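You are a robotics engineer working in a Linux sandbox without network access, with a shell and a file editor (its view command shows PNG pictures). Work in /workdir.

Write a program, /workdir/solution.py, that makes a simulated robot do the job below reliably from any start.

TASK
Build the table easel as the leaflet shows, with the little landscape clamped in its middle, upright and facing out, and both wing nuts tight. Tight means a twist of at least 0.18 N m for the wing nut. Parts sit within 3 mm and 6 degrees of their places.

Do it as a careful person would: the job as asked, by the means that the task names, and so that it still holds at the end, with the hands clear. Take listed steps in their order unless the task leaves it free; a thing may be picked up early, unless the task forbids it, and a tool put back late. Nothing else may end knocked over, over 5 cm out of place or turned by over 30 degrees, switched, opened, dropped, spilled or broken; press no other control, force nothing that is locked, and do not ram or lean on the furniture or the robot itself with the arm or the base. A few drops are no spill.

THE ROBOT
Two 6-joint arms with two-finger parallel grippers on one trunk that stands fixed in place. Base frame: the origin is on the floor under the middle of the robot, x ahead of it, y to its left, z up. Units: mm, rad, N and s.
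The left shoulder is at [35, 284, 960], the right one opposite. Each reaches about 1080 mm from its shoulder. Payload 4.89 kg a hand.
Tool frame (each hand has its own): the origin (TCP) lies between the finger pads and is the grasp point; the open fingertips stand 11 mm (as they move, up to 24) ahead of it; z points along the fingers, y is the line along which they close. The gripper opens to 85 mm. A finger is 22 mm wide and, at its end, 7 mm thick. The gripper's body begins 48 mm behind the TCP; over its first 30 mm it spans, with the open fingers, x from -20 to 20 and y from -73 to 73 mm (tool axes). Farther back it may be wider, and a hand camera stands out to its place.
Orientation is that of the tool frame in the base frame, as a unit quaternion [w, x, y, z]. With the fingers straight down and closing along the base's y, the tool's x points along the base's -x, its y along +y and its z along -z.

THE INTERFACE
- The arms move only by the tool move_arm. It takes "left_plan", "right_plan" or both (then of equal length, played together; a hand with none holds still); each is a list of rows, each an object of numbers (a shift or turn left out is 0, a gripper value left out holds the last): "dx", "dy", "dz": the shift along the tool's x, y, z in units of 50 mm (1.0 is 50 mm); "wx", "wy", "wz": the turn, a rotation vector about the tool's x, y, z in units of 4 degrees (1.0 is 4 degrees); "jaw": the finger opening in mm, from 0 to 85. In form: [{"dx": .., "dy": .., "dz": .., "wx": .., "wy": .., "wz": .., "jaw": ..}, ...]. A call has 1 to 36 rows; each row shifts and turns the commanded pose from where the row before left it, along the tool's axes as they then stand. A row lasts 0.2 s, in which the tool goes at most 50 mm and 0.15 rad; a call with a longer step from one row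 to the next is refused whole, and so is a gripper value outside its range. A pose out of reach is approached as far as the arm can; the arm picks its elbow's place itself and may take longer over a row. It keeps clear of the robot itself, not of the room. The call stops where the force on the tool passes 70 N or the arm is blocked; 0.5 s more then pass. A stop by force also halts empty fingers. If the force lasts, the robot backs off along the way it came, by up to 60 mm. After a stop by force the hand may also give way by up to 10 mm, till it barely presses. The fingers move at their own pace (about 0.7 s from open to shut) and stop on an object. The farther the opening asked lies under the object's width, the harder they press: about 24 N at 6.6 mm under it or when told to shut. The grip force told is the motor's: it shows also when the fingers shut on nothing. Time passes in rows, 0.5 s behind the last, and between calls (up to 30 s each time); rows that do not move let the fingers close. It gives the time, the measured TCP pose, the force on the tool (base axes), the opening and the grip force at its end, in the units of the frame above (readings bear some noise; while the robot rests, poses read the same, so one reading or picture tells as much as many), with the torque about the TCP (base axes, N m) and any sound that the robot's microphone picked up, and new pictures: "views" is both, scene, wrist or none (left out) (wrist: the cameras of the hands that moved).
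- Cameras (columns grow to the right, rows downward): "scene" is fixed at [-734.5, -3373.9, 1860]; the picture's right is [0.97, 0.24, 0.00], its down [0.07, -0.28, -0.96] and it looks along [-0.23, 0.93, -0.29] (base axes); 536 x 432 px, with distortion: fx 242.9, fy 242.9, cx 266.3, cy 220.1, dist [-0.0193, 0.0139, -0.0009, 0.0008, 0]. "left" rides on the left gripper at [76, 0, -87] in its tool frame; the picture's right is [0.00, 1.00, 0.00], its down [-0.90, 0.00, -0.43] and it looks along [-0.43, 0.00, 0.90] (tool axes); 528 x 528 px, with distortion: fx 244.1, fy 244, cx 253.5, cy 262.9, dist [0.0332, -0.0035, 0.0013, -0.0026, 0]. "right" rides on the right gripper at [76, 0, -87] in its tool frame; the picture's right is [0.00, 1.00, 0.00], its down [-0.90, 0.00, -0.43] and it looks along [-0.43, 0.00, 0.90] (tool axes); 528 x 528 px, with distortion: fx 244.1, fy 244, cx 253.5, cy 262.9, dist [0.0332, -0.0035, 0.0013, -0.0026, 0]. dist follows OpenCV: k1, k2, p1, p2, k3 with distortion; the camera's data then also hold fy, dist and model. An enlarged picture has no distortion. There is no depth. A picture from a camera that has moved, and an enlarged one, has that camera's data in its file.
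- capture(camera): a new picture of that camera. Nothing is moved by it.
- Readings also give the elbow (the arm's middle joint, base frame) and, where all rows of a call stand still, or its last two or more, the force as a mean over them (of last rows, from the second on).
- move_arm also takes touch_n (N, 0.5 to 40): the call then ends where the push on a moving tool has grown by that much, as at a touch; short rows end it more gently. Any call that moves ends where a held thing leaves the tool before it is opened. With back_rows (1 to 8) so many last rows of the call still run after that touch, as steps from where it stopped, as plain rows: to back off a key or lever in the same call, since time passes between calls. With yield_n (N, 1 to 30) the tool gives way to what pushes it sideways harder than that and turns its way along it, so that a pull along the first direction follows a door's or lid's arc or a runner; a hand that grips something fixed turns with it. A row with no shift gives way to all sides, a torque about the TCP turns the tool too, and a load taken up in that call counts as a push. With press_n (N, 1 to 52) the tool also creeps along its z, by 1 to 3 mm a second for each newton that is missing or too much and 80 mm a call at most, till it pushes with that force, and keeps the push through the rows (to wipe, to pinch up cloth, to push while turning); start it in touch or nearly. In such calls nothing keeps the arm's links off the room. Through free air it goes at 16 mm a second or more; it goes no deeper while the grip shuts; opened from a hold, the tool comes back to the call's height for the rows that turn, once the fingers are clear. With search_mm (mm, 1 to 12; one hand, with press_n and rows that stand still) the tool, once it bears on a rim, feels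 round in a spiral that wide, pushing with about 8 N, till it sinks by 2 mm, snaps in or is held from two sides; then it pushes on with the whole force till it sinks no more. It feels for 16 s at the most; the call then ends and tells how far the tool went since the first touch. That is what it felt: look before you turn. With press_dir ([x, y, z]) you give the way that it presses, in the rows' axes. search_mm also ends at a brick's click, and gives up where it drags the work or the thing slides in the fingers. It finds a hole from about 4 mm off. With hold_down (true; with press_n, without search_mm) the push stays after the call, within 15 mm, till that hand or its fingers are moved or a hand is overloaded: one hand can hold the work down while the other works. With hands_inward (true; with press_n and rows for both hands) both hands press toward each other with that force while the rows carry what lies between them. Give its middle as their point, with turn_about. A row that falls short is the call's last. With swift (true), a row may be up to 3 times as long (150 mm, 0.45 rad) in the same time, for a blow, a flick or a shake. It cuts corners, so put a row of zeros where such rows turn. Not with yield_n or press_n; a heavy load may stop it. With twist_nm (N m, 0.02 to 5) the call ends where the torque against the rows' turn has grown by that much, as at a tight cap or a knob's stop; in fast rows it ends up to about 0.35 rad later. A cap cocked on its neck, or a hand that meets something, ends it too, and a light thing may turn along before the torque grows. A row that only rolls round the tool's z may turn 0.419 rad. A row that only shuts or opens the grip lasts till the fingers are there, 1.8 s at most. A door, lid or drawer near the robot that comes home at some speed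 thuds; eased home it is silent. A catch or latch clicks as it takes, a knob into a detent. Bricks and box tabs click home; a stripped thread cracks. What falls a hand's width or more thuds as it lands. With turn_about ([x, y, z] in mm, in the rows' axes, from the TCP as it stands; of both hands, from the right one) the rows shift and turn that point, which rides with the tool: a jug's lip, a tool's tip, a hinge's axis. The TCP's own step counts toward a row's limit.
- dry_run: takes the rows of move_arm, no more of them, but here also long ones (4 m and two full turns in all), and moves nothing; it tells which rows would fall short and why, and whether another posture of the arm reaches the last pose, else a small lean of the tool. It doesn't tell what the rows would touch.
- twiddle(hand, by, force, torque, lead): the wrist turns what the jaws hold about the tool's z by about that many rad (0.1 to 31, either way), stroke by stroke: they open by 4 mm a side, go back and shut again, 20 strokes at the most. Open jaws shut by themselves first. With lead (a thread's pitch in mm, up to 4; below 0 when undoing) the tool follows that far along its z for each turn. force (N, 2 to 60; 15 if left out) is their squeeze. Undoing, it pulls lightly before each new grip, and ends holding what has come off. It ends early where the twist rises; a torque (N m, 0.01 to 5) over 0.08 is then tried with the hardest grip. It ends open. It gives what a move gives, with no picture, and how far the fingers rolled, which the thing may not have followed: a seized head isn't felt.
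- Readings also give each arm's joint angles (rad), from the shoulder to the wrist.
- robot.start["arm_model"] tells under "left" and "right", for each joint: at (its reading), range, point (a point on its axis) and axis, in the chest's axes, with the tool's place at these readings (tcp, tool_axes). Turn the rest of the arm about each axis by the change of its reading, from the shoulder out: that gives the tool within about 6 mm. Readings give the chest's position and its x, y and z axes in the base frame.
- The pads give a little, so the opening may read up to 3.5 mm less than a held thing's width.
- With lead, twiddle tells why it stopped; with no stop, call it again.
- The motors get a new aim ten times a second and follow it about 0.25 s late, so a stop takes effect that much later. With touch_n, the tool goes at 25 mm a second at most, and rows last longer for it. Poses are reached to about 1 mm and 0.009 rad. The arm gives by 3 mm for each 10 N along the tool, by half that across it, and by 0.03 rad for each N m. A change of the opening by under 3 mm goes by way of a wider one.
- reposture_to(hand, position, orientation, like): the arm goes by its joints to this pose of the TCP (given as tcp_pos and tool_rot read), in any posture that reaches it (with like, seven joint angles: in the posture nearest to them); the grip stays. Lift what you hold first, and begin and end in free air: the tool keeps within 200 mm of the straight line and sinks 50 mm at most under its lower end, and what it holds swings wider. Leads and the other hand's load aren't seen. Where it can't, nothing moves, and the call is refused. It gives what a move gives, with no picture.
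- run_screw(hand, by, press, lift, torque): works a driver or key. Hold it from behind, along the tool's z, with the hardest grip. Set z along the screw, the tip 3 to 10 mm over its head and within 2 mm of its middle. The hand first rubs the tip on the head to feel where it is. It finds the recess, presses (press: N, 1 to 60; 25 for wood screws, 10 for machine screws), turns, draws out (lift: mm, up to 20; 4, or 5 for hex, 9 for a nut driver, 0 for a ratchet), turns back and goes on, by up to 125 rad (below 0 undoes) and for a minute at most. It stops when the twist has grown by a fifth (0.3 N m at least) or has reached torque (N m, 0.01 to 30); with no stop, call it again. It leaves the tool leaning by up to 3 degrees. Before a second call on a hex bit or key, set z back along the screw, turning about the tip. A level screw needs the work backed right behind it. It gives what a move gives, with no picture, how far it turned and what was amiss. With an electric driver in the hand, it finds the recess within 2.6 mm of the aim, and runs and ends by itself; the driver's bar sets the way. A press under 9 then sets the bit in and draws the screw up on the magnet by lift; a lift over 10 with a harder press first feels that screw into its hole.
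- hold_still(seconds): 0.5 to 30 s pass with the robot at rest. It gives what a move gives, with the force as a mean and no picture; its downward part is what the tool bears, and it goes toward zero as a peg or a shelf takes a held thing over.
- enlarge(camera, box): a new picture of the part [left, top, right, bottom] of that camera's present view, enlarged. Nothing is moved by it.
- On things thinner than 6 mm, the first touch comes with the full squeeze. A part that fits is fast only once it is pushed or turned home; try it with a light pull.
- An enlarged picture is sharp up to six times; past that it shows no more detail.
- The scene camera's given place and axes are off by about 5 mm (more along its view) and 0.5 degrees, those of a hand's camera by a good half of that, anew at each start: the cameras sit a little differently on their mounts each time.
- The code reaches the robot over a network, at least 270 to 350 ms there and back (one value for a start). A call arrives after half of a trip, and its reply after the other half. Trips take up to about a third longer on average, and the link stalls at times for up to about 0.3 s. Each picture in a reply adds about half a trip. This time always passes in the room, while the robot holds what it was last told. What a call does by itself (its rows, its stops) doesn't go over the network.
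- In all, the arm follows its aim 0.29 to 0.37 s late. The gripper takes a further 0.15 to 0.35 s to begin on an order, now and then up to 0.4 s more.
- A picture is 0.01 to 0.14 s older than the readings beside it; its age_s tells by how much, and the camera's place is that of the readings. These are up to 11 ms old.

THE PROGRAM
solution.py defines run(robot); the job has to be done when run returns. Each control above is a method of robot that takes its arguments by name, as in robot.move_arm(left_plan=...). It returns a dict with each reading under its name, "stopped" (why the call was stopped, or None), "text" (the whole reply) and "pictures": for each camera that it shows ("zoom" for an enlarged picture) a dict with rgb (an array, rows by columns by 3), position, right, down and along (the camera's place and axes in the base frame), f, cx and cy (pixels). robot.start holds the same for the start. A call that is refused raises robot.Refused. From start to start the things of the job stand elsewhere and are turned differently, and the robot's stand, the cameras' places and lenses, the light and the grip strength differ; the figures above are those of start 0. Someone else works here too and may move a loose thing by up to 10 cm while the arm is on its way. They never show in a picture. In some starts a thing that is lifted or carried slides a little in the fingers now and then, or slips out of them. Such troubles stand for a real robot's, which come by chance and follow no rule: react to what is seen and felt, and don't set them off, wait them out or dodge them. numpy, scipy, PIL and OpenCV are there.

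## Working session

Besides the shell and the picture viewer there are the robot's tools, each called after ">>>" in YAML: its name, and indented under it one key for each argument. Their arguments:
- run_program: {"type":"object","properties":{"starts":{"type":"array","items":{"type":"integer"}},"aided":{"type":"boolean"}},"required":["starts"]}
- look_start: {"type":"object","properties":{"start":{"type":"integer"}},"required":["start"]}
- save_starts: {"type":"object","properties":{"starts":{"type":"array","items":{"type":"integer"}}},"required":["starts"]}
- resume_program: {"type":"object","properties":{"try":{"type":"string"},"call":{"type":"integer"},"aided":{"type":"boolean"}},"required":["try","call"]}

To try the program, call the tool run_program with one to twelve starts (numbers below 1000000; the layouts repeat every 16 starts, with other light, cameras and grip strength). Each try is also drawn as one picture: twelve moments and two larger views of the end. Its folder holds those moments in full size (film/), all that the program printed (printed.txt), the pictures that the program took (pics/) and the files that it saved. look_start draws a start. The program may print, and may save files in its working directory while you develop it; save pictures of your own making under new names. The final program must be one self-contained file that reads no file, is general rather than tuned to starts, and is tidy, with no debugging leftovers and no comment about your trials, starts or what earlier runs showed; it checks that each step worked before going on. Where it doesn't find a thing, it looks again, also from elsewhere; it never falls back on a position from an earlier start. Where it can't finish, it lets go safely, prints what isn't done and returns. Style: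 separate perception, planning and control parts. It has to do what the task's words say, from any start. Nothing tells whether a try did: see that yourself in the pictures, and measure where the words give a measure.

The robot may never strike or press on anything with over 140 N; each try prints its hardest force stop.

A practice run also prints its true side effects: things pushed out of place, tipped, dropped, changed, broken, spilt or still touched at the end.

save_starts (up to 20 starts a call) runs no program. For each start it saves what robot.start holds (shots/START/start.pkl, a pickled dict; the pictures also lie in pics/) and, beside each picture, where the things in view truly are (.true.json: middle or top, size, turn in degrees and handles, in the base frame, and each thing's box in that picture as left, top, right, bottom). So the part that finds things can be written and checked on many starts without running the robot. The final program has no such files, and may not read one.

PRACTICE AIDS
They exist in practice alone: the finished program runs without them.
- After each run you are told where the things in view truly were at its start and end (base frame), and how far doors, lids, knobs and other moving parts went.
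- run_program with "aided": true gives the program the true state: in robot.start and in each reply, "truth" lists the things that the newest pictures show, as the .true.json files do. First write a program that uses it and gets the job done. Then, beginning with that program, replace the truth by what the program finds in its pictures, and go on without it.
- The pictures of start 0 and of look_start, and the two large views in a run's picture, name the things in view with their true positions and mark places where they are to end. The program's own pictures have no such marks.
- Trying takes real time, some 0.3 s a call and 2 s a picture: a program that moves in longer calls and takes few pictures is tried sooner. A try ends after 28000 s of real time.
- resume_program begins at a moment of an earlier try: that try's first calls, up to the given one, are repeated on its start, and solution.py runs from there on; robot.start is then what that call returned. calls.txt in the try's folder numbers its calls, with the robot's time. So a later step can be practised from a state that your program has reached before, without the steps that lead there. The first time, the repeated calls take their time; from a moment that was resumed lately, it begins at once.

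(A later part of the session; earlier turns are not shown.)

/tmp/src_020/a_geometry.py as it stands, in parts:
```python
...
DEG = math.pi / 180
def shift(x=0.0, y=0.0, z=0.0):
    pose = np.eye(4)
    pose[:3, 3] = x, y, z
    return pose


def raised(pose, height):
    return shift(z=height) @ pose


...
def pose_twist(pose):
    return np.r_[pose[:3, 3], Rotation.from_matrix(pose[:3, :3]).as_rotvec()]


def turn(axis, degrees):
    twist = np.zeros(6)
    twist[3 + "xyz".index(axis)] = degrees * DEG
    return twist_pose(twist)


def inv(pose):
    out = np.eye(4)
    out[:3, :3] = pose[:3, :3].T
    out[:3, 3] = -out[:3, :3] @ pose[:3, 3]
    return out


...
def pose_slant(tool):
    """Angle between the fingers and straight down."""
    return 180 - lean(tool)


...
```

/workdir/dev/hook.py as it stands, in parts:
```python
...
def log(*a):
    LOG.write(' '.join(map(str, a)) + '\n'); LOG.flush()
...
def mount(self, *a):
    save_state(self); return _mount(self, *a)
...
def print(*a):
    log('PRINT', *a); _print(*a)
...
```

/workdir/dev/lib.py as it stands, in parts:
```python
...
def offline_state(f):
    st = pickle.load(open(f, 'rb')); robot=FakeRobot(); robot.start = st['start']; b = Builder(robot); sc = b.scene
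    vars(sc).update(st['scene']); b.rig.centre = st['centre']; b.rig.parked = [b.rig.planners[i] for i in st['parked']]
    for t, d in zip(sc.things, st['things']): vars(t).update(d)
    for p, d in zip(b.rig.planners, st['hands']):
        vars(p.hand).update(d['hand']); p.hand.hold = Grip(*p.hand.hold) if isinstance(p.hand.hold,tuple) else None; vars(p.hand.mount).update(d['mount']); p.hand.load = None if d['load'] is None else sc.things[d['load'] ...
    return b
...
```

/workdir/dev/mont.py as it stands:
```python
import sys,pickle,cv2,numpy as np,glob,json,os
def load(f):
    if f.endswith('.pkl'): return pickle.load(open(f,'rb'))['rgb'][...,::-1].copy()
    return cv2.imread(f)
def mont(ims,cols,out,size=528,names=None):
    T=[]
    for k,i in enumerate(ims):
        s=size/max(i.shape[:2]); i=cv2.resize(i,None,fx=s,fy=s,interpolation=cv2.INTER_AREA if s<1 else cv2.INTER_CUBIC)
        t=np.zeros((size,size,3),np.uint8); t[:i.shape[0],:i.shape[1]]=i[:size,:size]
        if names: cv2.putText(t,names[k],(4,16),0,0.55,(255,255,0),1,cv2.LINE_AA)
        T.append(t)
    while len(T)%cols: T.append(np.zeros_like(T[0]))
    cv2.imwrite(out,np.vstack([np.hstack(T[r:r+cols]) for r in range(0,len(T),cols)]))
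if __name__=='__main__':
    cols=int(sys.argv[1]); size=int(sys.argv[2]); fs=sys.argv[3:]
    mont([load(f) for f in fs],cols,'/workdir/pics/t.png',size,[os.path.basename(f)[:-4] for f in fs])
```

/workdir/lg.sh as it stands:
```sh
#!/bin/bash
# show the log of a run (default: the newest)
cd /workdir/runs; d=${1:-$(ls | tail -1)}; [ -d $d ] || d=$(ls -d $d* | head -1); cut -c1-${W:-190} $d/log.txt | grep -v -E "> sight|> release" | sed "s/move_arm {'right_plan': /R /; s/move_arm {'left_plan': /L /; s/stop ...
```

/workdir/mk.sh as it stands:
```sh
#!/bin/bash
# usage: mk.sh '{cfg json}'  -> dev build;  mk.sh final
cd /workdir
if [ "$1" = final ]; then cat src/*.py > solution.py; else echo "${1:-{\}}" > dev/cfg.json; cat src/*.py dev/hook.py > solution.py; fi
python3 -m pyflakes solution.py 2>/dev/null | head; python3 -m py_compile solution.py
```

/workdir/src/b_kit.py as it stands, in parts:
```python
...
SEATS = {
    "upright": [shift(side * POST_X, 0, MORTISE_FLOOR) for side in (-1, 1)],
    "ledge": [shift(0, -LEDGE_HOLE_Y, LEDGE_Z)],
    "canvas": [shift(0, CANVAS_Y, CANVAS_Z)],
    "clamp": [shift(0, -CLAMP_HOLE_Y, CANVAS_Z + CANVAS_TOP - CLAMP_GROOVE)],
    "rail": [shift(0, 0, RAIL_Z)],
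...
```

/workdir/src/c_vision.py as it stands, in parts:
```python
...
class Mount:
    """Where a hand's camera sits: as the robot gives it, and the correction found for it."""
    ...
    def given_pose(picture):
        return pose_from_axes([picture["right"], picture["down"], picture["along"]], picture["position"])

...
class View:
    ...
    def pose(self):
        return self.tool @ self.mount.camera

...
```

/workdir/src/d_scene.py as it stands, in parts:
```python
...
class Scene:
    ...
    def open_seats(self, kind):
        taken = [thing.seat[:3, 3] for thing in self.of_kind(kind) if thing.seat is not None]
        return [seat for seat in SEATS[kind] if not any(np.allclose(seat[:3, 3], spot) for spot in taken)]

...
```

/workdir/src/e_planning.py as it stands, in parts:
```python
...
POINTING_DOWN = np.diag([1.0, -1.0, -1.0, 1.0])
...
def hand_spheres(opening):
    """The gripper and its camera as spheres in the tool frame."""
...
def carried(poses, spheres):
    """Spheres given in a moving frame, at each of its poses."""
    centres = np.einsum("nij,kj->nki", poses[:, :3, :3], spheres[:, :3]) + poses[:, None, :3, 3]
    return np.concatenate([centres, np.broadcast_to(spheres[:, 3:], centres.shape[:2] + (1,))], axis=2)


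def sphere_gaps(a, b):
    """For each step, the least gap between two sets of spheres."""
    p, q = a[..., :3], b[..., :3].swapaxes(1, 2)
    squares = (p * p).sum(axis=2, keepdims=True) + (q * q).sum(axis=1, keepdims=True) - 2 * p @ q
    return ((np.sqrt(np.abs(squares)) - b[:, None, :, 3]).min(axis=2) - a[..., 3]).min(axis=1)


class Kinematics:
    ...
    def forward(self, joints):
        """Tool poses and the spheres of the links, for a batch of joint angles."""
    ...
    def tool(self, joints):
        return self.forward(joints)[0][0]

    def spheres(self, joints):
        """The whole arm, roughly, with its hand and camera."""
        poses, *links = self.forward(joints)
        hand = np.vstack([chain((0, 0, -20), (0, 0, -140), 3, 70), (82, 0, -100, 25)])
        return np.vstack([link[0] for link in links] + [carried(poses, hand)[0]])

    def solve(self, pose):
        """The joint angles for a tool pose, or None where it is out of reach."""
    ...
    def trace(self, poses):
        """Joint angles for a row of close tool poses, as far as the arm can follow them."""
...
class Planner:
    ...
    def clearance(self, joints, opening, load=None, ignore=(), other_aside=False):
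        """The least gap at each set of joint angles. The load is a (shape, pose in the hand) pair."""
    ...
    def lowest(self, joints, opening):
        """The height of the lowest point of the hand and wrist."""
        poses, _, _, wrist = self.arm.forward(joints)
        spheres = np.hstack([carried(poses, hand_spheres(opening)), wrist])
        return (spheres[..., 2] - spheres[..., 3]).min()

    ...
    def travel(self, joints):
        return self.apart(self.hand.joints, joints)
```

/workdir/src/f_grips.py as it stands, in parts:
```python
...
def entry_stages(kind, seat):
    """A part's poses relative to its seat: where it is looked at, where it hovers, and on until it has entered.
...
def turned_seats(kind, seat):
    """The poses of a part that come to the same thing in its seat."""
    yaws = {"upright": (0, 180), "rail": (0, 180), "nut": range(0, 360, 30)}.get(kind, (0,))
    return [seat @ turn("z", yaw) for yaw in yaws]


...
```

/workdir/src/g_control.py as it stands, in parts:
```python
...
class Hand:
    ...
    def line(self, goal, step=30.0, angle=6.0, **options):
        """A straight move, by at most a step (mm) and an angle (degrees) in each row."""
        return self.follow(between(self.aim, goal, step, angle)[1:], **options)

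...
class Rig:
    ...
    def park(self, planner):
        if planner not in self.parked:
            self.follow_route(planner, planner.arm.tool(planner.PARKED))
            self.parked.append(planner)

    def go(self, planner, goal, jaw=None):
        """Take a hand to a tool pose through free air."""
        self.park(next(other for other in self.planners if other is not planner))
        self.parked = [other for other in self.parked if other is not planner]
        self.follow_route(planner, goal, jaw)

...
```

```bash
cd /workdir && W=200 ./lg.sh 026_start8 | grep -v -E "EXTRA" | awk '/> mount upright/{f=1} /PRINT the upright does not/{f=0} f' | tail -78 | cut -c1-140 | head -40; echo ....;  W=200 ./lg.sh 026_start3 | grep -v EXTRA | grep -B9 "fingers missed the ledge" | cut -c1-150
```

```text
 fit upright moved [-0.1 0.3 0.1 0.2 -0. -0. ] agree 0.89 vs truth [-0.2 0.3 0.8] yaw -0.1 tilt 13.5/13
 fit base moved [1. 0.8 0.1 0. 0. 0.3] agree 0.93 vs truth [-1.6 0.9 0.8] yaw 0.4 tilt 0.0/0
 #98 t258 R 2} tcp [517.5 -572.2 860.4] F [-0.3 -0.2 -0.9] T [0. 2. 1.] gap 20.2 
> enter
 #99 t261 R 12, touch_n: 2.0} tcp [517.5 -572.9 856.9] F [-0.5 0.1 0.6] T [3. 0. -3.] gap 20.2 row8: TOUCH 
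 #100 t265 R 18, touch_n: 10.0} tcp [505.2 -564.9 846.2] F [0.5 0.3 -1.1] T [-4. -4. -1.] gap 20.2 
> lower
 #101 t267 R 8, touch_n: 8.0} tcp [505.2 -564.9 846.2] F [0.8 -0.6 -1.5] T [-4. 3. -2.] gap 20.2 
 #102 t268 R 2} tcp [505.2 -564.9 846.2] F [0.3 -0.4 -0.9] T [1. -1. -2.] gap 20.2 
 #103 t270 R 9, touch_n: 8.0} tcp [505.2 -564.9 846.2] F [-0.3 0. -1.1] T [-3. 2. 1.] gap 20.2 
 #104 t271 R 2} tcp [505.2 -564.9 846.2] F [1.1 0.6 -0.8] T [-3. 1. -2.] gap 20.2 
 #105 t272 R 9, touch_n: 8.0} tcp [505.2 -564.9 846.2] F [0.7 0.3 -0.4] T [-2. -2. 1.] gap 20.2 
 #106 t274 R 2} tcp [505.2 -564.9 846.2] F [1. -0.6 -1.5] T [3. -2. 1.] gap 20.2 
 #107 t275 R 9, touch_n: 8.0} tcp [505.2 -564.9 846.2] F [0. -0.2 -0.1] T [1. 1. -4.] gap 20.2 
 #108 t277 R 3} tcp [505.2 -564.9 846.2] F [1.4 -0.3 0.6] T [-2. -3. -3.] gap 20.2 
 #109 t278 R 9, touch_n: 8.0} tcp [505.2 -564.9 846.2] F [0.8 0.1 -1.3] T [1. -1. 0.] gap 20.2 
 #110 t280 R 3} tcp [505.2 -564.9 846.2] F [0.7 0. -0.6] T [-3. 0. -3.] gap 20.2 
 #111 t281 R 9, touch_n: 8.0} tcp [505.2 -564.9 846.2] F [0.6 -0.4 -0.6] T [-4. -6. 3.] gap 20.2 
 #112 t282 R 2} tcp [505.2 -564.9 846.2] F [0.6 -0.4 -1. ] T [-1. 1. 1.] gap 20.2 
> withdraw
 #113 t284 R 5, touch_n: 4.0} tcp [505.3 -564.9 858.4] F [0.3 0.3 -0.6] T [-2. -1. 0.] gap 20.2 
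 #114 t286 hold_still {seconds: 0.6} tcp [505.3 -565. 858.4] F [-0.1 1.1 0.4] T [3. 1. 4.] gap 20.2 
 #115 t288 R 5} tcp [517.3 -572.4 872. ] F [-0.3 -0.7 -0.8] T [3. -1. 4.] gap 20.2 
 fit upright moved [-0. -0.2 -0.1 -0.1 -0. 0. ] agree 0.95 vs truth [-0.7 0.5 1. ] yaw -0.1 tilt 13.6/14
 fit base moved [1.4 0.5 0.1 0. 0. 0.3] agree 0.92 vs truth [-1.1 0.4 0.9] yaw -0.4 tilt 0.0/0
 #118 t290 R 2} tcp [517.3 -571.4 861. ] F [-0.3 0. -0.1] T [-1. 3. 1.] gap 20.2 
> enter
 #119 t293 R 12, touch_n: 2.0} tcp [517.6 -572.2 857.2] F [0.4 0.5 0. ] T [1. 3. -2.] gap 20.2 row9: TOUCH 
 #120 t298 R 18, touch_n: 10.0} tcp [505.3 -566.2 844.3] F [-0.1 1.6 0.2] T [8. -7. 3.] gap 20.2 
> lower
 #121 t299 R 8, touch_n: 8.0} tcp [505.3 -566.2 844.2] F [-0.4 0.4 -1. ] T [5. -6. 1.] gap 20.2 
 #122 t300 R 2} tcp [505.3 -566.2 844.2] F [0.3 -0.1 -0.9] T [6. -6. 2.] gap 20.2 
 #123 t302 R 8, touch_n: 8.0} tcp [505.3 -566.2 844.2] F [0.3 1.3 -0.8] T [3. -4. 1.] gap 20.2 
 #124 t304 R 2} tcp [505.3 -566.2 844.2] F [0.4 0.7 -0.9] T [5. -4. 0.] gap 20.2 
 #125 t305 R 8, touch_n: 8.0} tcp [505.3 -566.2 844.2] F [0.2 0. 0.4] T [8. -6. 2.] gap 20.2 
 #126 t306 R 2} tcp [505.3 -566.2 844.2] F [0.6 0.5 0.1] T [1. -5. 2.] gap 20.2 
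 #127 t308 R 8, touch_n: 8.0} tcp [505.3 -566.2 844.2] F [0.8 0.7 -0.2] T [7. -3. 6.] gap 20.2 
 #128 t309 R 2} tcp [505.3 -566.2 844.2] F [0.8 1.5 -0.7] T [3. -4. 3.] gap 20.2 
 #129 t310 R 8, touch_n: 8.0} tcp [505.3 -566.2 844.2] F [1.3 -0.4 -0.4] T [3. -7. 4.] gap 20.2 
 #130 t311 R 2} tcp [505.3 -566.2 844.2] F [0.6 0.5 0.3] T [5. -1. 1.] gap 20.2 
....
< next_carry cpu 2 ledge right cost 9.4 slant 20 open 67 RELAY [412.4 -328.8 719.2]
> approach ledge
 #76 t258 R 23} [67.0] tcp [334.9 -512.2 787. ] F [0.1 -0.4 0.2] T [-2. 0. 2.] gap 66.9 
 fit ledge moved [-0.1 0.8 0.2 0. 0. 0.1] agree 0.91 vs truth [0.6 0.1 -0.3] yaw 0.2 tilt 0.0/0
> grasp ledge
 #78 t260 R 1} tcp [336.8 -508.8 779. ] F [-0.5 -0.9 -0.2] T [4. -4. 1.] gap 66.9 
 #79 t263 R 9, touch_n: 5.0} tcp [343. -498.5 751.1] F [-0.4 0.2 -0.7] T [-2. -3. -1.] gap 66.9 
 #80 t264 R 1} [67.0] tcp [342.9 -498.4 751.1] F [1.1 0.2 0. ] T [-5. -4. -2.] gap 66.9 
 #81 t266 R 6} tcp [336.3 -513.5 788.9] F [0.4 -0.5 -0.3] T [1. 1. -1.] gap 66.9 
PRINT the fingers missed the ledge
```

```bash
cd /workdir && export OMP_NUM_THREADS=1; ls runs/026_start8/state* runs/026_start3/state* | tr '\n' ' '; cat > dev/c1.py <<'E'
exec(open('/workdir/dev/lib.py').read())
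def parts(pl,q,opening,load=None):
    poses,trunk,forearm,wrist=pl.arm.forward(q); hand=carried(poses,hand_spheres(opening))
    moving=np.hstack([hand,wrist,forearm]); whole=np.hstack([moving,trunk[:,3:]])
    st=lambda m:(pl.STAND.clearance(m[...,:3])-m[...,3]).min()
    other=pl.other.arm.spheres(pl.PARKED)
    return dict(q=np.round(q,2),st_hand=st(hand),st_wrist=st(wrist),st_fore=st(forearm),mast=sphere_gaps(whole,pl.MAST[None])[0],hand_arm=sphere_gaps(hand,np.hstack([trunk,forearm[:,:-1]]))[0],wrist_trunk=sphere_gaps(wrist,trunk)[0],wrist_base=sphere_gaps(wrist,trunk[:,:3])[0],fore_base=sphere_gaps(forearm,trunk[:,:3])[0],other=sphere_gaps(whole,other[None])[0],wr=wrist[0,[0,3,7],:3].round())
def show(d): print({k:(round(float(v),1) if np.ndim(v)==0 else v.tolist()) for k,v in d.items()})
def tool_at(run,b,lo,hi,side):
    f=[f for f in sorted(glob.glob(f'/workdir/runs/{run}/pics/*.json')) if lo<=int(f.split('/')[-1][:3])<=hi][-1]; j=json.load(open(f))
    return Mount.given_pose(j)@inv(b.rig.planners[side].hand.mount.given)
import re
def sts(run): return sorted(glob.glob(f'/workdir/runs/{run}/state_*.pkl'),key=lambda f:int(f.split('_')[-1][:-4]))
if __name__=='__main__':
    b=offline_state(sts('026_start8')[1]); pl=b.rig.planners[1]
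    for f in sorted(glob.glob('/workdir/runs/026_start8/pics/*.json')):
        j=json.load(open(f))
        if 'scene' in f: continue
        T=Mount.given_pose(j)@inv(pl.hand.mount.given)
        if np.linalg.norm(T[:3,3]-(517.3,-572.4,872))<2:
            seat=b.scene.base.pose@SEATS['upright'][0]
            for s in b.scene.open_seats('upright'):
                for ts in turned_seats('upright',s):
                    st=entry_stages('upright',ts); g=inv(b.scene.base.pose@ts@st[0])@T; E=b.scene.base.pose@ts@st[-1]@g
                    if np.linalg.norm(E[:3,3]-(505,-565,846))<8: print(E[:3,3],pose_slant(E)); E[:3,3]=505.2,-564.9,846.2; show(parts(pl,pl.arm.solve(E),20))
            break
    b=offline_state(sts('026_start3')[2]); pl=b.rig.planners[1]
    for f in sorted(glob.glob('/workdir/runs/026_start3/pics/*.json')):
        if 'scene' in f: continue
        T=Mount.given_pose(json.load(open(f)))@inv(pl.hand.mount.given)
        if np.linalg.norm(T[:3,3]-(334.9,-512.2,787))<2: T[:3,3]=343,-498.5,751.1; show(parts(pl,pl.arm.solve(T),67)); break
    print(pl.arm.limits)
E
python3 dev/c1.py
```

```text
runs/026_start3/state_139.pkl runs/026_start3/state_156.pkl runs/026_start3/state_173.pkl runs/026_start3/state_190.pkl runs/026_start3/state_41.pkl runs/026_start3/state_58.pkl runs/026_start3/state_617.pkl runs/026_start3/state_740.pkl runs/026_start3/state_75.pkl runs/026_start8/state_186.pkl runs/026_start8/state_205.pkl runs/026_start8/state_228.pkl runs/026_start8/state_245.pkl runs/026_start8/state_262.pkl runs/026_start8/state_30.pkl runs/026_start8/state_320.pkl runs/026_start8/state_386.pkl runs/026_start8/state_47.pkl [ 503.22 -563.33  842.86] 65.26013457507396
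{'q': [-1.09, 0.88, 2.7, 4.38, 0.64, -0.67], 'st_hand': 140.7, 'st_wrist': 33.2, 'st_fore': 33.2, 'mast': 300.1, 'hand_arm': 100.5, 'wrist_trunk': 43.8, 'wrist_base': 48.6, 'fore_base': 47.9, 'other': 533.0, 'wr': [[121.0, -570.0, 876.0], [253.0, -501.0, 876.0], [285.0, -563.0, 947.0]]}
{'q': [-0.98, 0.17, 2.68, 2.59, 1.33, 0.74], 'st_hand': 110.2, 'st_wrist': 125.9, 'st_fore': 161.1, 'mast': 284.9, 'hand_arm': 132.9, 'wrist_trunk': 50.2, 'wrist_base': 77.7, 'fore_base': 77.1, 'other': 519.2, 'wr': [[151.0, -583.0, 1004.0], [275.0, -500.0, 1004.0], [329.0, -580.0, 979.0]]}
[[-2.93  2.93]
 [-1.62  1.91]
 [ 0.22  2.76]
 [-1.11  4.72]
 [ 0.45  2.48]
 [-3.01  3.01]]
```

```bash
cd /workdir && grep -l dry_run dev/*.py; cat > dev/e9.py <<'E'
rng = np.random.default_rng(1); out = []
pl = b.rig.planners[1]; hand = pl.hand; arm = pl.arm
b.scene.headroom = 700; b.scene.elbowroom = 5000
b.rig.park(b.rig.planners[0])
q0 = np.array([-0.9, 0.0, 2.1, 2.1, 1.57, 0.0]); hand.travel(np.linspace(hand.joints, q0, 30), 36.0)
def rows_of(poses):
    path = [hand.aim] + poses
    steps = np.array([pose_twist(inv(a) @ c) for a, c in zip(path, path[1:])])
    return [dict(zip(("dx", "dy", "dz", "wx", "wy", "wz"), row)) for row in (steps / np.repeat([50, 4 * DEG], 3)).round(6).tolist()]
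n = 0
while n < 120:
    q = np.array([rng.uniform(-1.3, 0.3), rng.uniform(-0.3, 1.1), 2.45, 0, rng.uniform(0.5, 2.4), rng.uniform(-2, 2)]); pitch = rng.uniform(-1.1, 1.1)
    qs = np.array([q + (0, 0, e, q[1] + 2.45 + e - pitch, 0, 0) for e in np.linspace(0, 0.35, 26)])
    way = np.vstack([np.linspace(hand.joints, qs[0], 11)[1:-1], qs])
    if qs[:, 3].max() > 4.7 or pl.clearance(way, 85).min() < -22 or pl.clearance(way[:18], 85).min() < 2: continue
    n += 1
    r = robot.r.dry_run(right_plan=rows_of(list(arm.forward(way)[0])))
    out.append((way, {k: v for k, v in r.items() if k != 'pictures'}))
    if n < 6: log(r['text'][:700])
pickle.dump(out, open('dry.pkl', 'wb'))
E
./mk.sh '{"script":"/workdir/dev/e9.py"}'
```

```text
(no output)
```

>>> run_program:
  starts: [8]
  aided: true

```text
start 8: the program ran to its end; ended at 50 s after 122 calls; force stops 0; side effects: none; picture: runs/028_start8/film.png
truly, at the start (base frame, mm): easel base middle [524.0, -506.0, 741.0], turned -91.0 degrees; easel upright middle [448.0, -367.0, 727.0], turned -90.0 degrees; easel upright middle [481.0, -297.0, 727.0], turned -99.0 degrees; dark easel ledge middle [325.0, -508.0, 735.0], turned 108.0 degrees; little landscape middle [578.0, -719.0, 791.0], turned -89.0 degrees; pale easel clamp middle [474.0, -724.0, 732.0], turned 87.0 degrees; head rail middle [377.0, -763.0, 727.0], turned -99.0 degrees; wing nut middle [316.0, -820.0, 729.0], turned 18.0 degrees; wing nut middle [302.0, -720.0, 729.0], turned 124.0 degrees; brass thumb nut middle [339.0, -936.0, 735.0], turned -90.0 degrees; brass thumb nut middle [339.0, -883.0, 735.0], turned -90.0 degrees; fibre washer middle [339.0, -988.0, 739.0], turned -90.0 degrees; fittings board middle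 [339.0, -963.0, 728.0], turned -90.0 degrees; fibre washer middle [339.0, -1038.0, 739.0], turned -90.0 degrees; orange oil study middle [436.0, -978.0, 776.0], turned -90.0 degrees; green oil study middle [472.0, -978.0, 776.0], turned -90.0 degrees
truly, at the end (base frame, mm): easel base middle [524.0, -506.0, 741.0], turned -91.0 degrees; easel upright middle [448.0, -367.0, 727.0], turned -90.0 degrees; easel upright middle [481.0, -297.0, 727.0], turned -99.0 degrees; dark easel ledge middle [325.0, -508.0, 735.0], turned 108.0 degrees; little landscape middle [578.0, -719.0, 791.0], turned -89.0 degrees; pale easel clamp middle [474.0, -724.0, 732.0], turned 87.0 degrees; head rail middle [377.0, -763.0, 727.0], turned -99.0 degrees; wing nut middle [316.0, -820.0, 729.0], turned 18.0 degrees; wing nut middle [302.0, -720.0, 729.0], turned 124.0 degrees; canvas holder middle [578.0, -719.0, 730.0], turned -89.0 degrees; brass thumb nut middle [339.0, -883.0, 735.0], turned -90.0 degrees; orange oil study middle [436.0, -978.0, 776.0], turned -90.0 degrees; green oil study middle [472.0, -978.0, 776.0], turned -90.0 degrees; brass thumb nut middle [339.0, -936.0, 735.0], turned -90.0 degrees; purple oil study middle [508.0, -978.0, 776.0], turned -90.0 degrees; red oil study middle [544.0, -978.0, 776.0], turned -90.0 degrees
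calls 2 cpu 6 real 59
```

```bash
cd /workdir && tail -n +4 runs/028_start8/log.txt | cut -c1-420 | head -14
```

```text
right hand would fall short: row 35 (row 35: the arm would meet the robot's body; short by 7.0 mm and 0.0 rad; no clear posture reaches the last pose from here; it does with the tool turned by [-0.175, -0.175, -0.105] rad about the base axes)
right hand would fall short: row 34, 35 (row 34: the arm would meet the robot's body; short by 4.0 mm and 0.0 rad; no clear posture reaches the last pose from here; it does with the tool turned by [0.0, 0.262, 0.0] rad about the base axes)
right hand would fall short: row 35 (row 35: the arm would meet the robot's body; short by 7.0 mm and 0.0 rad; no clear posture reaches the last pose from here; it does with the tool turned by [-0.14, -0.07, -0.209] rad about the base axes)
right hand would fall short: row 32, 33, 34, 35 (row 32: the arm would meet the robot's body; short by 4.0 mm and 0.0 rad; no clear posture reaches the last pose from here; it does with the tool turned by [-0.122, 0.209, 0.07] rad about the base axes)
STATE 2
PRINT calls 2 cpu 6 real 59
```

```bash
cd /workdir && export OMP_NUM_THREADS=1; cat > dev/c2.py <<'E'
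exec(open('/workdir/dev/c1.py').read().split("if __name__")[0])
b=offline_state('/workdir/runs/028_start8/state_2.pkl'); pl=b.rig.planners[1]
R=[]
for way,r in pickle.load(open('/workdir/runs/028_start8/dry.pkl','rb')):
    m=re.search(r'\(row (\d+): ([^;]*);',r['text'])
    k=int(m.group(1))-1 if m else len(way)-1
    d=parts(pl,way[k],85); R.append((way[k][2],d,m.group(2)[-14:] if m else 'ok'))
R.sort(key=first)
for e,d,w in R[:16]+R[16::9]: print(w,d['q'],*['%s %.0f'%(k,d[k]) for k in ('st_wrist','st_fore','hand_arm','wrist_trunk','wrist_base','fore_base')])
E
python3 dev/c2.py
```

```text
e robot's body [-0.13 -0.04  2.74  1.96  1.25 -1.07] st_wrist 95 st_fore 186 hand_arm 44 wrist_trunk 32 wrist_base 51 fore_base 51
e robot's body [-0.21  0.8   2.76  4.24  0.86  1.21] st_wrist 42 st_fore 54 hand_arm 105 wrist_trunk 33 wrist_base 33 fore_base 32
e robot's body [-0.94  0.78  2.77  4.33  1.84  1.45] st_wrist 46 st_fore 60 hand_arm 64 wrist_trunk 20 wrist_base 29 fore_base 29
e robot's body [-0.47 -0.14  2.79  2.4   1.68  1.11] st_wrist 135 st_fore 193 hand_arm 65 wrist_trunk 12 wrist_base 35 fore_base 34
e robot's body [-0.09  0.54  2.79  3.32  2.24  0.76] st_wrist 97 st_fore 97 hand_arm 77 wrist_trunk 16 wrist_base 35 fore_base 34
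e robot's body [-0.59  0.22  2.79  3.62  1.41 -1.49] st_wrist 132 st_fore 143 hand_arm 107 wrist_trunk 20 wrist_base 35 fore_base 34
e robot's body [-0.32 -0.25  2.79  2.38  0.85  0.7 ] st_wrist 166 st_fore 207 hand_arm 108 wrist_trunk 12 wrist_base 35 fore_base 34
e robot's body [-1.11  0.2   2.79  3.52  0.68  0.4 ] st_wrist 136 st_fore 146 hand_arm 130 wrist_trunk 19 wrist_base 35 fore_base 34
e robot's body [-0.88  0.1   2.79  2.56  0.69  0.96] st_wrist 125 st_fore 160 hand_arm 128 wrist_trunk 11 wrist_base 35 fore_base 34
e robot's body [-1.09  0.24  2.79  3.21  1.14  1.5 ] st_wrist 128 st_fore 140 hand_arm 127 wrist_trunk 14 wrist_base 35 fore_base 34
e robot's body [-1.04 -0.27  2.79  2.2   0.62  1.86] st_wrist 159 st_fore 208 hand_arm 105 wrist_trunk 14 wrist_base 35 fore_base 34
e robot's body [-0.86  0.47  2.79  3.42  1.56 -0.  ] st_wrist 103 st_fore 106 hand_arm 107 wrist_trunk 17 wrist_base 35 fore_base 34
e robot's body [-0.68  0.48  2.79  3.49  1.68 -1.  ] st_wrist 100 st_fore 104 hand_arm 99 wrist_trunk 18 wrist_base 35 fore_base 34
e robot's body [-1.02  0.58  2.79  3.38  0.87 -1.03] st_wrist 90 st_fore 91 hand_arm 130 wrist_trunk 16 wrist_base 35 fore_base 34
e robot's body [-0.24 -0.08  2.79  2.42  1.34 -0.24] st_wrist 124 st_fore 185 hand_arm 52 wrist_trunk 12 wrist_base 35 fore_base 34
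e robot's body [-0.95  0.15  2.79  3.26  1.53 -0.4 ] st_wrist 147 st_fore 153 hand_arm 112 wrist_trunk 15 wrist_base 35 fore_base 34
e robot's body [-0.21  0.32  2.79  3.52  1.29  0.83] st_wrist 121 st_fore 129 hand_arm 114 wrist_trunk 19 wrist_base 35 fore_base 34
e robot's body [-0.81  0.19  2.79  2.3   0.86  1.84] st_wrist 103 st_fore 148 hand_arm 102 wrist_trunk 13 wrist_base 35 fore_base 34
e robot's body [-0.89 -0.13  2.79  3.24  0.56 -1.81] st_wrist 181 st_fore 192 hand_arm 138 wrist_trunk 15 wrist_base 35 fore_base 34
e robot's body [-0.75  0.46  2.8   3.83  0.87  1.98] st_wrist 98 st_fore 108 hand_arm 119 wrist_trunk 19 wrist_base 29 fore_base 29
ok [-0.1   0.32  2.8   4.18  0.9   1.62] st_wrist 111 st_fore 129 hand_arm 100 wrist_trunk 26 wrist_base 29 fore_base 29
e robot's body [ 0.22  0.19  2.8   3.72  1.93 -1.74] st_wrist 134 st_fore 147 hand_arm 79 wrist_trunk 17 wrist_base 29 fore_base 29
e robot's body [-0.86  0.29  2.8   2.77  1.4   1.2 ] st_wrist 109 st_fore 133 hand_arm 114 wrist_trunk 6 wrist_base 29 fore_base 29
e robot's body [-0.43  0.22  2.8   2.73  2.15  1.66] st_wrist 110 st_fore 143 hand_arm 49 wrist_trunk 6 wrist_base 29 fore_base 29
e robot's body [-0.84  0.71  2.8   3.82  0.75 -0.07] st_wrist 68 st_fore 74 hand_arm 121 wrist_trunk 19 wrist_base 25 fore_base 24
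ok [-0.02  0.26  2.8   4.    1.36  1.7 ] st_wrist 121 st_fore 137 hand_arm 98 wrist_trunk 23 wrist_base 29 fore_base 29
e robot's body [-0.21  0.15  2.8   3.72  2.14 -0.37] st_wrist 139 st_fore 153 hand_arm 69 wrist_trunk 17 wrist_base 29 fore_base 29
ok [-0.54  0.51  2.8   4.16  1.19 -1.11] st_wrist 87 st_fore 102 hand_arm 100 wrist_trunk 26 wrist_base 29 fore_base 29
```

```bash
cd /workdir && cat > dev/e9.py <<'E'
np.set_printoptions(precision=2, suppress=True)
pl = b.rig.planners[1]; hand = pl.hand; arm = pl.arm
b.scene.headroom = 800; b.scene.elbowroom = 5000
b.rig.park(b.rig.planners[0])
for q, up in (([-1.09, 0.88, 2.7, 4.38, 0.64, -0.67], 60), ([-0.98, 0.17, 2.68, 2.59, 1.33, 0.74], 90)):
    T = arm.tool(np.array(q)); b.rig.go(pl, raised(T, up + 40), 20.0)
    for h in ((20, 8, 0, -6, -14, -24) if up == 60 else (60, 40, 30)):
        hand.line(raised(T, h), 6.0); log(h, hand.tool[2, 3] - T[2, 3], hand.joints, arm.solve(hand.tool))
        r = robot.r.dry_run(right_plan=[dict(zip(('dx', 'dy', 'dz'), (hand.aim[2, :3] * -10 / 50).tolist()))]); log('   dry', r['text'][:200])
    hand.line(raised(T, up + 40), 12.0)
E
./mk.sh '{"script":"/workdir/dev/e9.py"}'; grep -n "^ *\(79\|80\) " runs/026_start3/calls.txt; ls runs/026_start3
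```

```text
79:79 263.1 s move_arm
80:80 264.3 s move_arm
calls.txt
film
film.png
log.txt
ov_043_0.jpg
ov_050_0.jpg
ov_050_1.jpg
ov_058_0.jpg
ov_060_0.jpg
ov_067_0.jpg
ov_067_1.jpg
ov_075_0.jpg
ov_077_0.jpg
ov_083_0.jpg
ov_089_0.jpg
ov_094_0.jpg
ov_096_0.jpg
ov_107_0.jpg
ov_107_1.jpg
ov_110_0.jpg
ov_116_0.jpg
ov_121_0.jpg
ov_123_0.jpg
ov_131_0.jpg
ov_131_1.jpg
ov_139_0.jpg
ov_141_0.jpg
ov_149_0.jpg
ov_149_1.jpg
ov_156_0.jpg
ov_159_0.jpg
ov_166_0.jpg
ov_166_1.jpg
ov_173_0.jpg
ov_175_0.jpg
ov_183_0.jpg
ov_183_1.jpg
ov_190_0.jpg
ov_192_0.jpg
ov_200_0.jpg
ov_200_1.jpg
ov_248_0.jpg
ov_248_1.jpg
ov_296_0.jpg
ov_296_1.jpg
ov_344_0.jpg
ov_344_1.jpg
ov_392_0.jpg
ov_392_1.jpg
ov_440_0.jpg
ov_440_1.jpg
ov_489_0.jpg
ov_489_1.jpg
ov_530_0.jpg
ov_530_1.jpg
ov_562_0.jpg
ov_570_0.jpg
ov_570_1.jpg
pics
printed.txt
solution.py
state_139.pkl
state_156.pkl
state_173.pkl
state_190.pkl
state_41.pkl
state_58.pkl
state_617.pkl
state_740.pkl
state_75.pkl
```

>>> run_program:
  starts: [8]
  aided: true

```text
start 8: the program ran to its end; ended at 41 s after 23 calls; force stops 0; side effects: none; picture: runs/029_start8/film.png
truly, at the start (base frame, mm): easel base middle [524.0, -506.0, 741.0], turned -91.0 degrees; easel upright middle [448.0, -367.0, 727.0], turned -90.0 degrees; easel upright middle [481.0, -297.0, 727.0], turned -99.0 degrees; dark easel ledge middle [325.0, -508.0, 735.0], turned 108.0 degrees; little landscape middle [578.0, -719.0, 791.0], turned -89.0 degrees; pale easel clamp middle [474.0, -724.0, 732.0], turned 87.0 degrees; head rail middle [377.0, -763.0, 727.0], turned -99.0 degrees; wing nut middle [316.0, -820.0, 729.0], turned 18.0 degrees; wing nut middle [302.0, -720.0, 729.0], turned 124.0 degrees; brass thumb nut middle [339.0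, -936.0, 735.0], turned -90.0 degrees; brass thumb nut middle [339.0, -883.0, 735.0], turned -90.0 degrees; fibre washer middle [339.0, -988.0, 739.0], turned -90.0 degrees; fittings board middle [339.0, -963.0, 728.0], turned -90.0 degrees; fibre washer middle [339.0, -1038.0, 739.0], turned -90.0 degrees; orange oil study middle [436.0, -978.0, 776.0], turned -90.0 degrees; green oil study middle [472.0, -978.0, 776.0], turned -90.0 degrees
truly, at the end (base frame, mm): easel base middle [524.0, -506.0, 741.0], turned -91.0 degrees; easel upright middle [448.0, -367.0, 727.0], turned -90.0 degrees; easel upright middle [481.0, -297.0, 727.0], turned -99.0 degrees; dark easel ledge middle [325.0, -508.0, 735.0], turned 108.0 degrees; little landscape middle [578.0, -719.0, 791.0], turned -89.0 degrees; pale easel clamp middle [474.0, -724.0, 732.0], turned 87.0 degrees; head rail middle [377.0, -763.0, 727.0], turned -99.0 degrees; canvas holder middle [578.0, -719.0, 730.0], turned -89.0 degrees; leaflet middle [774.0, -478.0, 853.0], turned -78.0 degrees
calls 14 cpu 2 real 25
```

```bash
cd /workdir && W=260 ./lg.sh 029_start8 | grep -v "^ #" | head -30
```

```text
20 19.878800305980576 [-1.08 0.78 2.72 4.3 0.65 -0.67] [-1.08 0.77 2.72 4.3 0.65 -0.67]
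 dry every row is in reach
8 7.178800305980644 [-1.09 0.85 2.71 4.36 0.64 -0.67] [-1.09 0.85 2.7 4.37 0.64 -0.66]
 dry right hand would fall short: row 1 (row 1: the arm would meet the robots body; short by 6.0 mm and 0.0 rad; no clear posture reaches the last pose from here; it does with the tool turned by [-0.07, 0
 EXTRA {right hand out of reach, approached as far as the arm can: "row 2 (row 2: the arm would meet the robots body; short by 3.0 mm and 0.0 rad)"}
0 3.1788003059806442 [-1.09 0.87 2.7 4.39 0.64 -0.66] [-1.09 0.87 2.7 4.39 0.64 -0.66]
 dry right hand would fall short: row 1 (row 1: the arm would meet the robots body; short by 10.0 mm and 0.0 rad; no clear posture reaches the last pose from here; it does with the tool turned by [-0.07, 
 EXTRA {right hand out of reach, approached as far as the arm can: "row 1 (row 1: the arm would meet the robots body; short by 4.0 mm and 0.0 rad)"}
-6 3.278800305980667 [-1.09 0.87 2.7 4.38 0.64 -0.66] [-1.09 0.87 2.7 4.39 0.64 -0.66]
 dry right hand would fall short: row 1 (row 1: the arm would meet the robots body; short by 10.0 mm and 0.0 rad; no clear posture reaches the last pose from here; it does with the tool turned by [-0.07, 
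 EXTRA {right hand out of reach, approached as far as the arm can: "row 1 (row 1: the arm would meet the robots body; short by 5.0 mm and 0.0 rad)"}
-14 2.1788003059806442 [-1.09 0.88 2.7 4.39 0.64 -0.66] [-1.09 0.88 2.7 4.39 0.64 -0.66]
 dry right hand would fall short: row 1 (row 1: the arm would meet the robots body; short by 10.0 mm and 0.0 rad; no clear posture reaches the last pose from here; it does with the tool turned by [-0.07, 
 EXTRA {right hand out of reach, approached as far as the arm can: "row 1 (row 1: the arm would meet the robots body; short by 5.0 mm and 0.0 rad)"}
-24 2.1788003059806442 [-1.09 0.88 2.7 4.39 0.64 -0.66] [-1.09 0.88 2.7 4.39 0.64 -0.66]
 dry right hand would fall short: row 1 (row 1: the arm would meet the robots body; short by 10.0 mm and 0.0 rad; no clear posture reaches the last pose from here; it does with the tool turned by [-0.07, 
60 59.028344772719834 [-0.98 -0.1 2.63 2.27 1.33 0.74] [-0.98 -0.1 2.63 2.27 1.33 0.74]
 dry every row is in reach
40 39.12834477271974 [-0.98 -0.02 2.65 2.37 1.33 0.74] [-0.98 -0.02 2.65 2.37 1.33 0.74]
 dry every row is in reach
30 29.528344772719834 [-0.98 0.03 2.66 2.43 1.33 0.74] [-0.98 0.03 2.66 2.43 1.33 0.74]
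 dry every row is in reach
STATE 14
PRINT calls 14 cpu 2 real 25
```

```bash
cd /workdir && grep -B1 "out of reach" runs/02[0-6]*/log.txt | grep -v "026_start8" | cut -c1-220 | head; cat > dev/e9.py <<'E'
rng = np.random.default_rng(2); out = []
pl = b.rig.planners[1]; hand = pl.hand; arm = pl.arm
b.scene.headroom = 690; b.scene.elbowroom = 5000
b.rig.park(b.rig.planners[0])
q0 = np.array([-0.9, 0.0, 2.1, 2.1, 1.57, 0.0]); hand.travel(np.linspace(hand.joints, q0, 30), 36.0)
def rows_of(poses):
    path = [hand.aim] + poses
    steps = np.array([pose_twist(inv(a) @ c) for a, c in zip(path, path[1:])])
    return [dict(zip(("dx", "dy", "dz", "wx", "wy", "wz"), row)) for row in (steps / np.repeat([50, 4 * DEG], 3)).round(6).tolist()]
n = 0
while n < 260:
    T = shift(rng.uniform(120, 520), rng.uniform(-760, 0), rng.uniform(735, 860)) @ turn('z', rng.uniform(0, 360)) @ turn('y', rng.uniform(0, 66)) @ turn('z', rng.choice([0, 180])) @ POINTING_DOWN
    qs = arm.trace([raised(T, h) for h in np.linspace(100, 0, 26)])
    if len(qs) < 26: continue
    c = pl.clearance(qs, 85)
    if c[0] < 25 or c[-1] > 32 or c[-1] < -15 or pl.lowest(qs, 85) < 715: continue
    way = np.vstack([np.linspace(hand.joints, qs[0], 11)[1:-1], qs])
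    if pl.clearance(way[:10], 85).min() < 25: continue
    n += 1
    r = robot.r.dry_run(right_plan=rows_of(list(arm.forward(way)[0])))
    out.append((way, {k: v for k, v in r.items() if k != 'pictures'}))
pickle.dump(out, open('dry.pkl', 'wb'))
E
./mk.sh '{"script":"/workdir/dev/e9.py"}'
```

```text
--
--
--
--
--
--
--
--
--
--
```

>>> run_program:
  starts: [8]
  aided: true

```text
start 8: the program ran to its end; ended at 115 s after 262 calls; force stops 0; side effects: none; picture: runs/030_start8/film.png
truly, at the start (base frame, mm): easel base middle [524.0, -506.0, 741.0], turned -91.0 degrees; easel upright middle [448.0, -367.0, 727.0], turned -90.0 degrees; easel upright middle [481.0, -297.0, 727.0], turned -99.0 degrees; dark easel ledge middle [325.0, -508.0, 735.0], turned 108.0 degrees; little landscape middle [578.0, -719.0, 791.0], turned -89.0 degrees; pale easel clamp middle [474.0, -724.0, 732.0], turned 87.0 degrees; head rail middle [377.0, -763.0, 727.0], turned -99.0 degrees; wing nut middle [316.0, -820.0, 729.0], turned 18.0 degrees; wing nut middle [302.0, -720.0, 729.0], turned 124.0 degrees; brass thumb nut middle [339.0, -936.0, 735.0], turned -90.0 degrees; brass thumb nut middle [339.0, -883.0, 735.0], turned -90.0 degrees; fibre washer middle [339.0, -988.0, 739.0], turned -90.0 degrees; fittings board middle [339.0, -963.0, 728.0], turned -90.0 degrees; fibre washer middle [339.0, -1038.0, 739.0], turned -90.0 degrees; orange oil study middle [436.0, -978.0, 776.0], turned -90.0 degrees; green oil study middle [472.0, -978.0, 776.0], turned -90.0 degrees
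truly, at the end (base frame, mm): easel base middle [524.0, -506.0, 741.0], turned -91.0 degrees; easel upright middle [448.0, -367.0, 727.0], turned -90.0 degrees; easel upright middle [481.0, -297.0, 727.0], turned -99.0 degrees; dark easel ledge middle [325.0, -508.0, 735.0], turned 108.0 degrees; little landscape middle [578.0, -719.0, 791.0], turned -89.0 degrees; pale easel clamp middle [474.0, -724.0, 732.0], turned 87.0 degrees; head rail middle [377.0, -763.0, 727.0], turned -99.0 degrees; wing nut middle [316.0, -820.0, 729.0], turned 18.0 degrees; wing nut middle [302.0, -720.0, 729.0], turned 124.0 degrees; canvas holder middle [578.0, -719.0, 730.0], turned -89.0 degrees; brass thumb nut middle [339.0, -883.0, 735.0], turned -90.0 degrees; orange oil study middle [436.0, -978.0, 776.0], turned -90.0 degrees; green oil study middle [472.0, -978.0, 776.0], turned -90.0 degrees; brass thumb nut middle [339.0, -936.0, 735.0], turned -90.0 degrees; purple oil study middle [508.0, -978.0, 776.0], turned -90.0 degrees; red oil study middle [544.0, -978.0, 776.0], turned -90.0 degrees
calls 2 cpu 28 real 158
```

```bash
cd /workdir && export OMP_NUM_THREADS=1; cat > dev/c2.py <<'E'
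exec(open('/workdir/dev/c1.py').read().split("if __name__")[0])
b=offline_state('/workdir/runs/030_start8/state_2.pkl'); pl=b.rig.planners[1]
R=[]
for way,r in pickle.load(open('/workdir/runs/030_start8/dry.pkl','rb')):
    m=re.search(r'\(row (\d+): ([^;]*);',r['text'])
    k=int(m.group(1))-1 if m else len(way)-1
    d=parts(pl,way[k],85); R.append((pl.clearance(way[k],85)[0],d,m.group(2)[-14:] if m else 'ok'))
R.sort(key=first,reverse=True); F=[r for r in R if r[2]!='ok']; print(len(F),len(R))
for e,d,w in F[:24]: print('%.0f'%e,w[-4:],d['q'],*['%s %.0f'%(k,d[k]) for k in ('st_hand','st_wrist','st_fore','hand_arm','wrist_trunk','mast')])
for k in ('st_hand','st_wrist','st_fore','hand_arm','wrist_trunk'): print(k,np.sort([d[k] for e,d,w in R if w=='ok'])[:10].round())
E
python3 dev/c2.py
```

```text
26 260
15 body [-0.88  0.9   2.65  4.19  1.12  2.61] st_hand 169 st_wrist 21 st_fore 21 hand_arm 102 wrist_trunk 68 mast 271
12 body [-0.91  0.92  2.66  4.36  2.03 -2.72] st_hand 109 st_wrist 18 st_fore 18 hand_arm 52 wrist_trunk 51 mast 275
12 body [-0.93  0.89  2.62  4.46  1.29  2.95] st_hand 158 st_wrist 18 st_fore 18 hand_arm 86 wrist_trunk 50 mast 277
7 body [-1.14  0.95  2.57  4.28  1.08 -0.46] st_hand 138 st_wrist 13 st_fore 28 hand_arm 101 wrist_trunk 78 mast 307
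5 body [-1.1   0.92  2.61  4.23  0.92  2.53] st_hand 147 st_wrist 11 st_fore 14 hand_arm 107 wrist_trunk 76 mast 302
2 body [-0.95  0.34  2.72  2.74  2.39  2.  ] st_hand 8 st_wrist 95 st_fore 127 hand_arm 82 wrist_trunk 34 mast 280
-2 body [ 0.91  0.21  2.24  1.88  1.6  -0.04] st_hand 4 st_wrist 147 st_fore 230 hand_arm 125 wrist_trunk 184 mast 80
-3 body [0.96 0.27 2.23 2.35 1.71 2.38] st_hand 3 st_wrist 167 st_fore 215 hand_arm 121 wrist_trunk 186 mast 89
-3 body [ 0.78  0.06  2.55  2.52  1.21 -1.8 ] st_hand 3 st_wrist 164 st_fore 204 hand_arm 137 wrist_trunk 96 mast 87
-3 body [-1.42  0.18  2.46  1.75  1.57 -0.  ] st_hand 3 st_wrist 120 st_fore 192 hand_arm 85 wrist_trunk 126 mast 344
-3 body [0.45 0.   2.58 2.17 1.83 2.61] st_hand 3 st_wrist 139 st_fore 209 hand_arm 116 wrist_trunk 85 mast 178
-4 body [ 0.81  0.06  2.53  2.58  1.55 -2.01] st_hand 2 st_wrist 173 st_fore 208 hand_arm 125 wrist_trunk 103 mast 123
-4 body [0.25 0.31 2.39 1.7  1.07 0.3 ] st_hand 2 st_wrist 132 st_fore 168 hand_arm 138 wrist_trunk 146 mast 164
-4 body [ 0.97  0.25  2.31  2.09  2.03 -0.72] st_hand 2 st_wrist 129 st_fore 201 hand_arm 84 wrist_trunk 166 mast 83
-5 body [0.79 0.26 2.2  1.85 1.43 0.2 ] st_hand 1 st_wrist 139 st_fore 223 hand_arm 131 wrist_trunk 193 mast 104
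-5 body [ 0.61  0.05  2.48  2.21  1.3  -2.46] st_hand 1 st_wrist 159 st_fore 221 hand_arm 137 wrist_trunk 118 mast 145
-6 body [0.81 0.13 2.39 2.32 1.64 2.81] st_hand 0 st_wrist 168 st_fore 221 hand_arm 124 wrist_trunk 142 mast 125
-6 body [ 0.97  0.23  2.27  2.28  1.79 -0.78] st_hand 0 st_wrist 166 st_fore 219 hand_arm 115 wrist_trunk 177 mast 83
-6 body [0.7  0.27 2.21 1.93 1.41 0.26] st_hand -0 st_wrist 137 st_fore 218 hand_arm 132 wrist_trunk 189 mast 141
-6 body [ 1.1   0.13  2.46  2.56  1.74 -1.43] st_hand -0 st_wrist 171 st_fore 207 hand_arm 117 wrist_trunk 123 mast 44
-9 body [0.68 0.18 2.69 2.89 1.65 1.26] st_hand -3 st_wrist 127 st_fore 158 hand_arm 116 wrist_trunk 45 mast 123
-9 body [ 0.98  0.29  2.6   2.94  1.98 -1.7 ] st_hand -3 st_wrist 120 st_fore 146 hand_arm 100 wrist_trunk 79 mast 72
-9 body [0.97 0.33 2.36 2.38 2.08 2.17] st_hand -3 st_wrist 106 st_fore 165 hand_arm 105 wrist_trunk 149 mast 80
-12 body [0.99 0.38 2.73 3.22 2.31 1.41] st_hand -6 st_wrist 106 st_fore 120 hand_arm 76 wrist_trunk 33 mast 66
st_hand [-7.  2.  2.  4.  4.  5.  5.  6.  7.  8.]
st_wrist [-5. -4.  6.  9. 17. 19. 20. 20. 21. 23.]
st_fore [26. 30. 34. 36. 39. 43. 45. 46. 46. 48.]
hand_arm [32. 40. 43. 47. 47. 50. 53. 53. 53. 54.]
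wrist_trunk [21. 21. 21. 21. 21. 21. 22. 24. 25. 25.]
```

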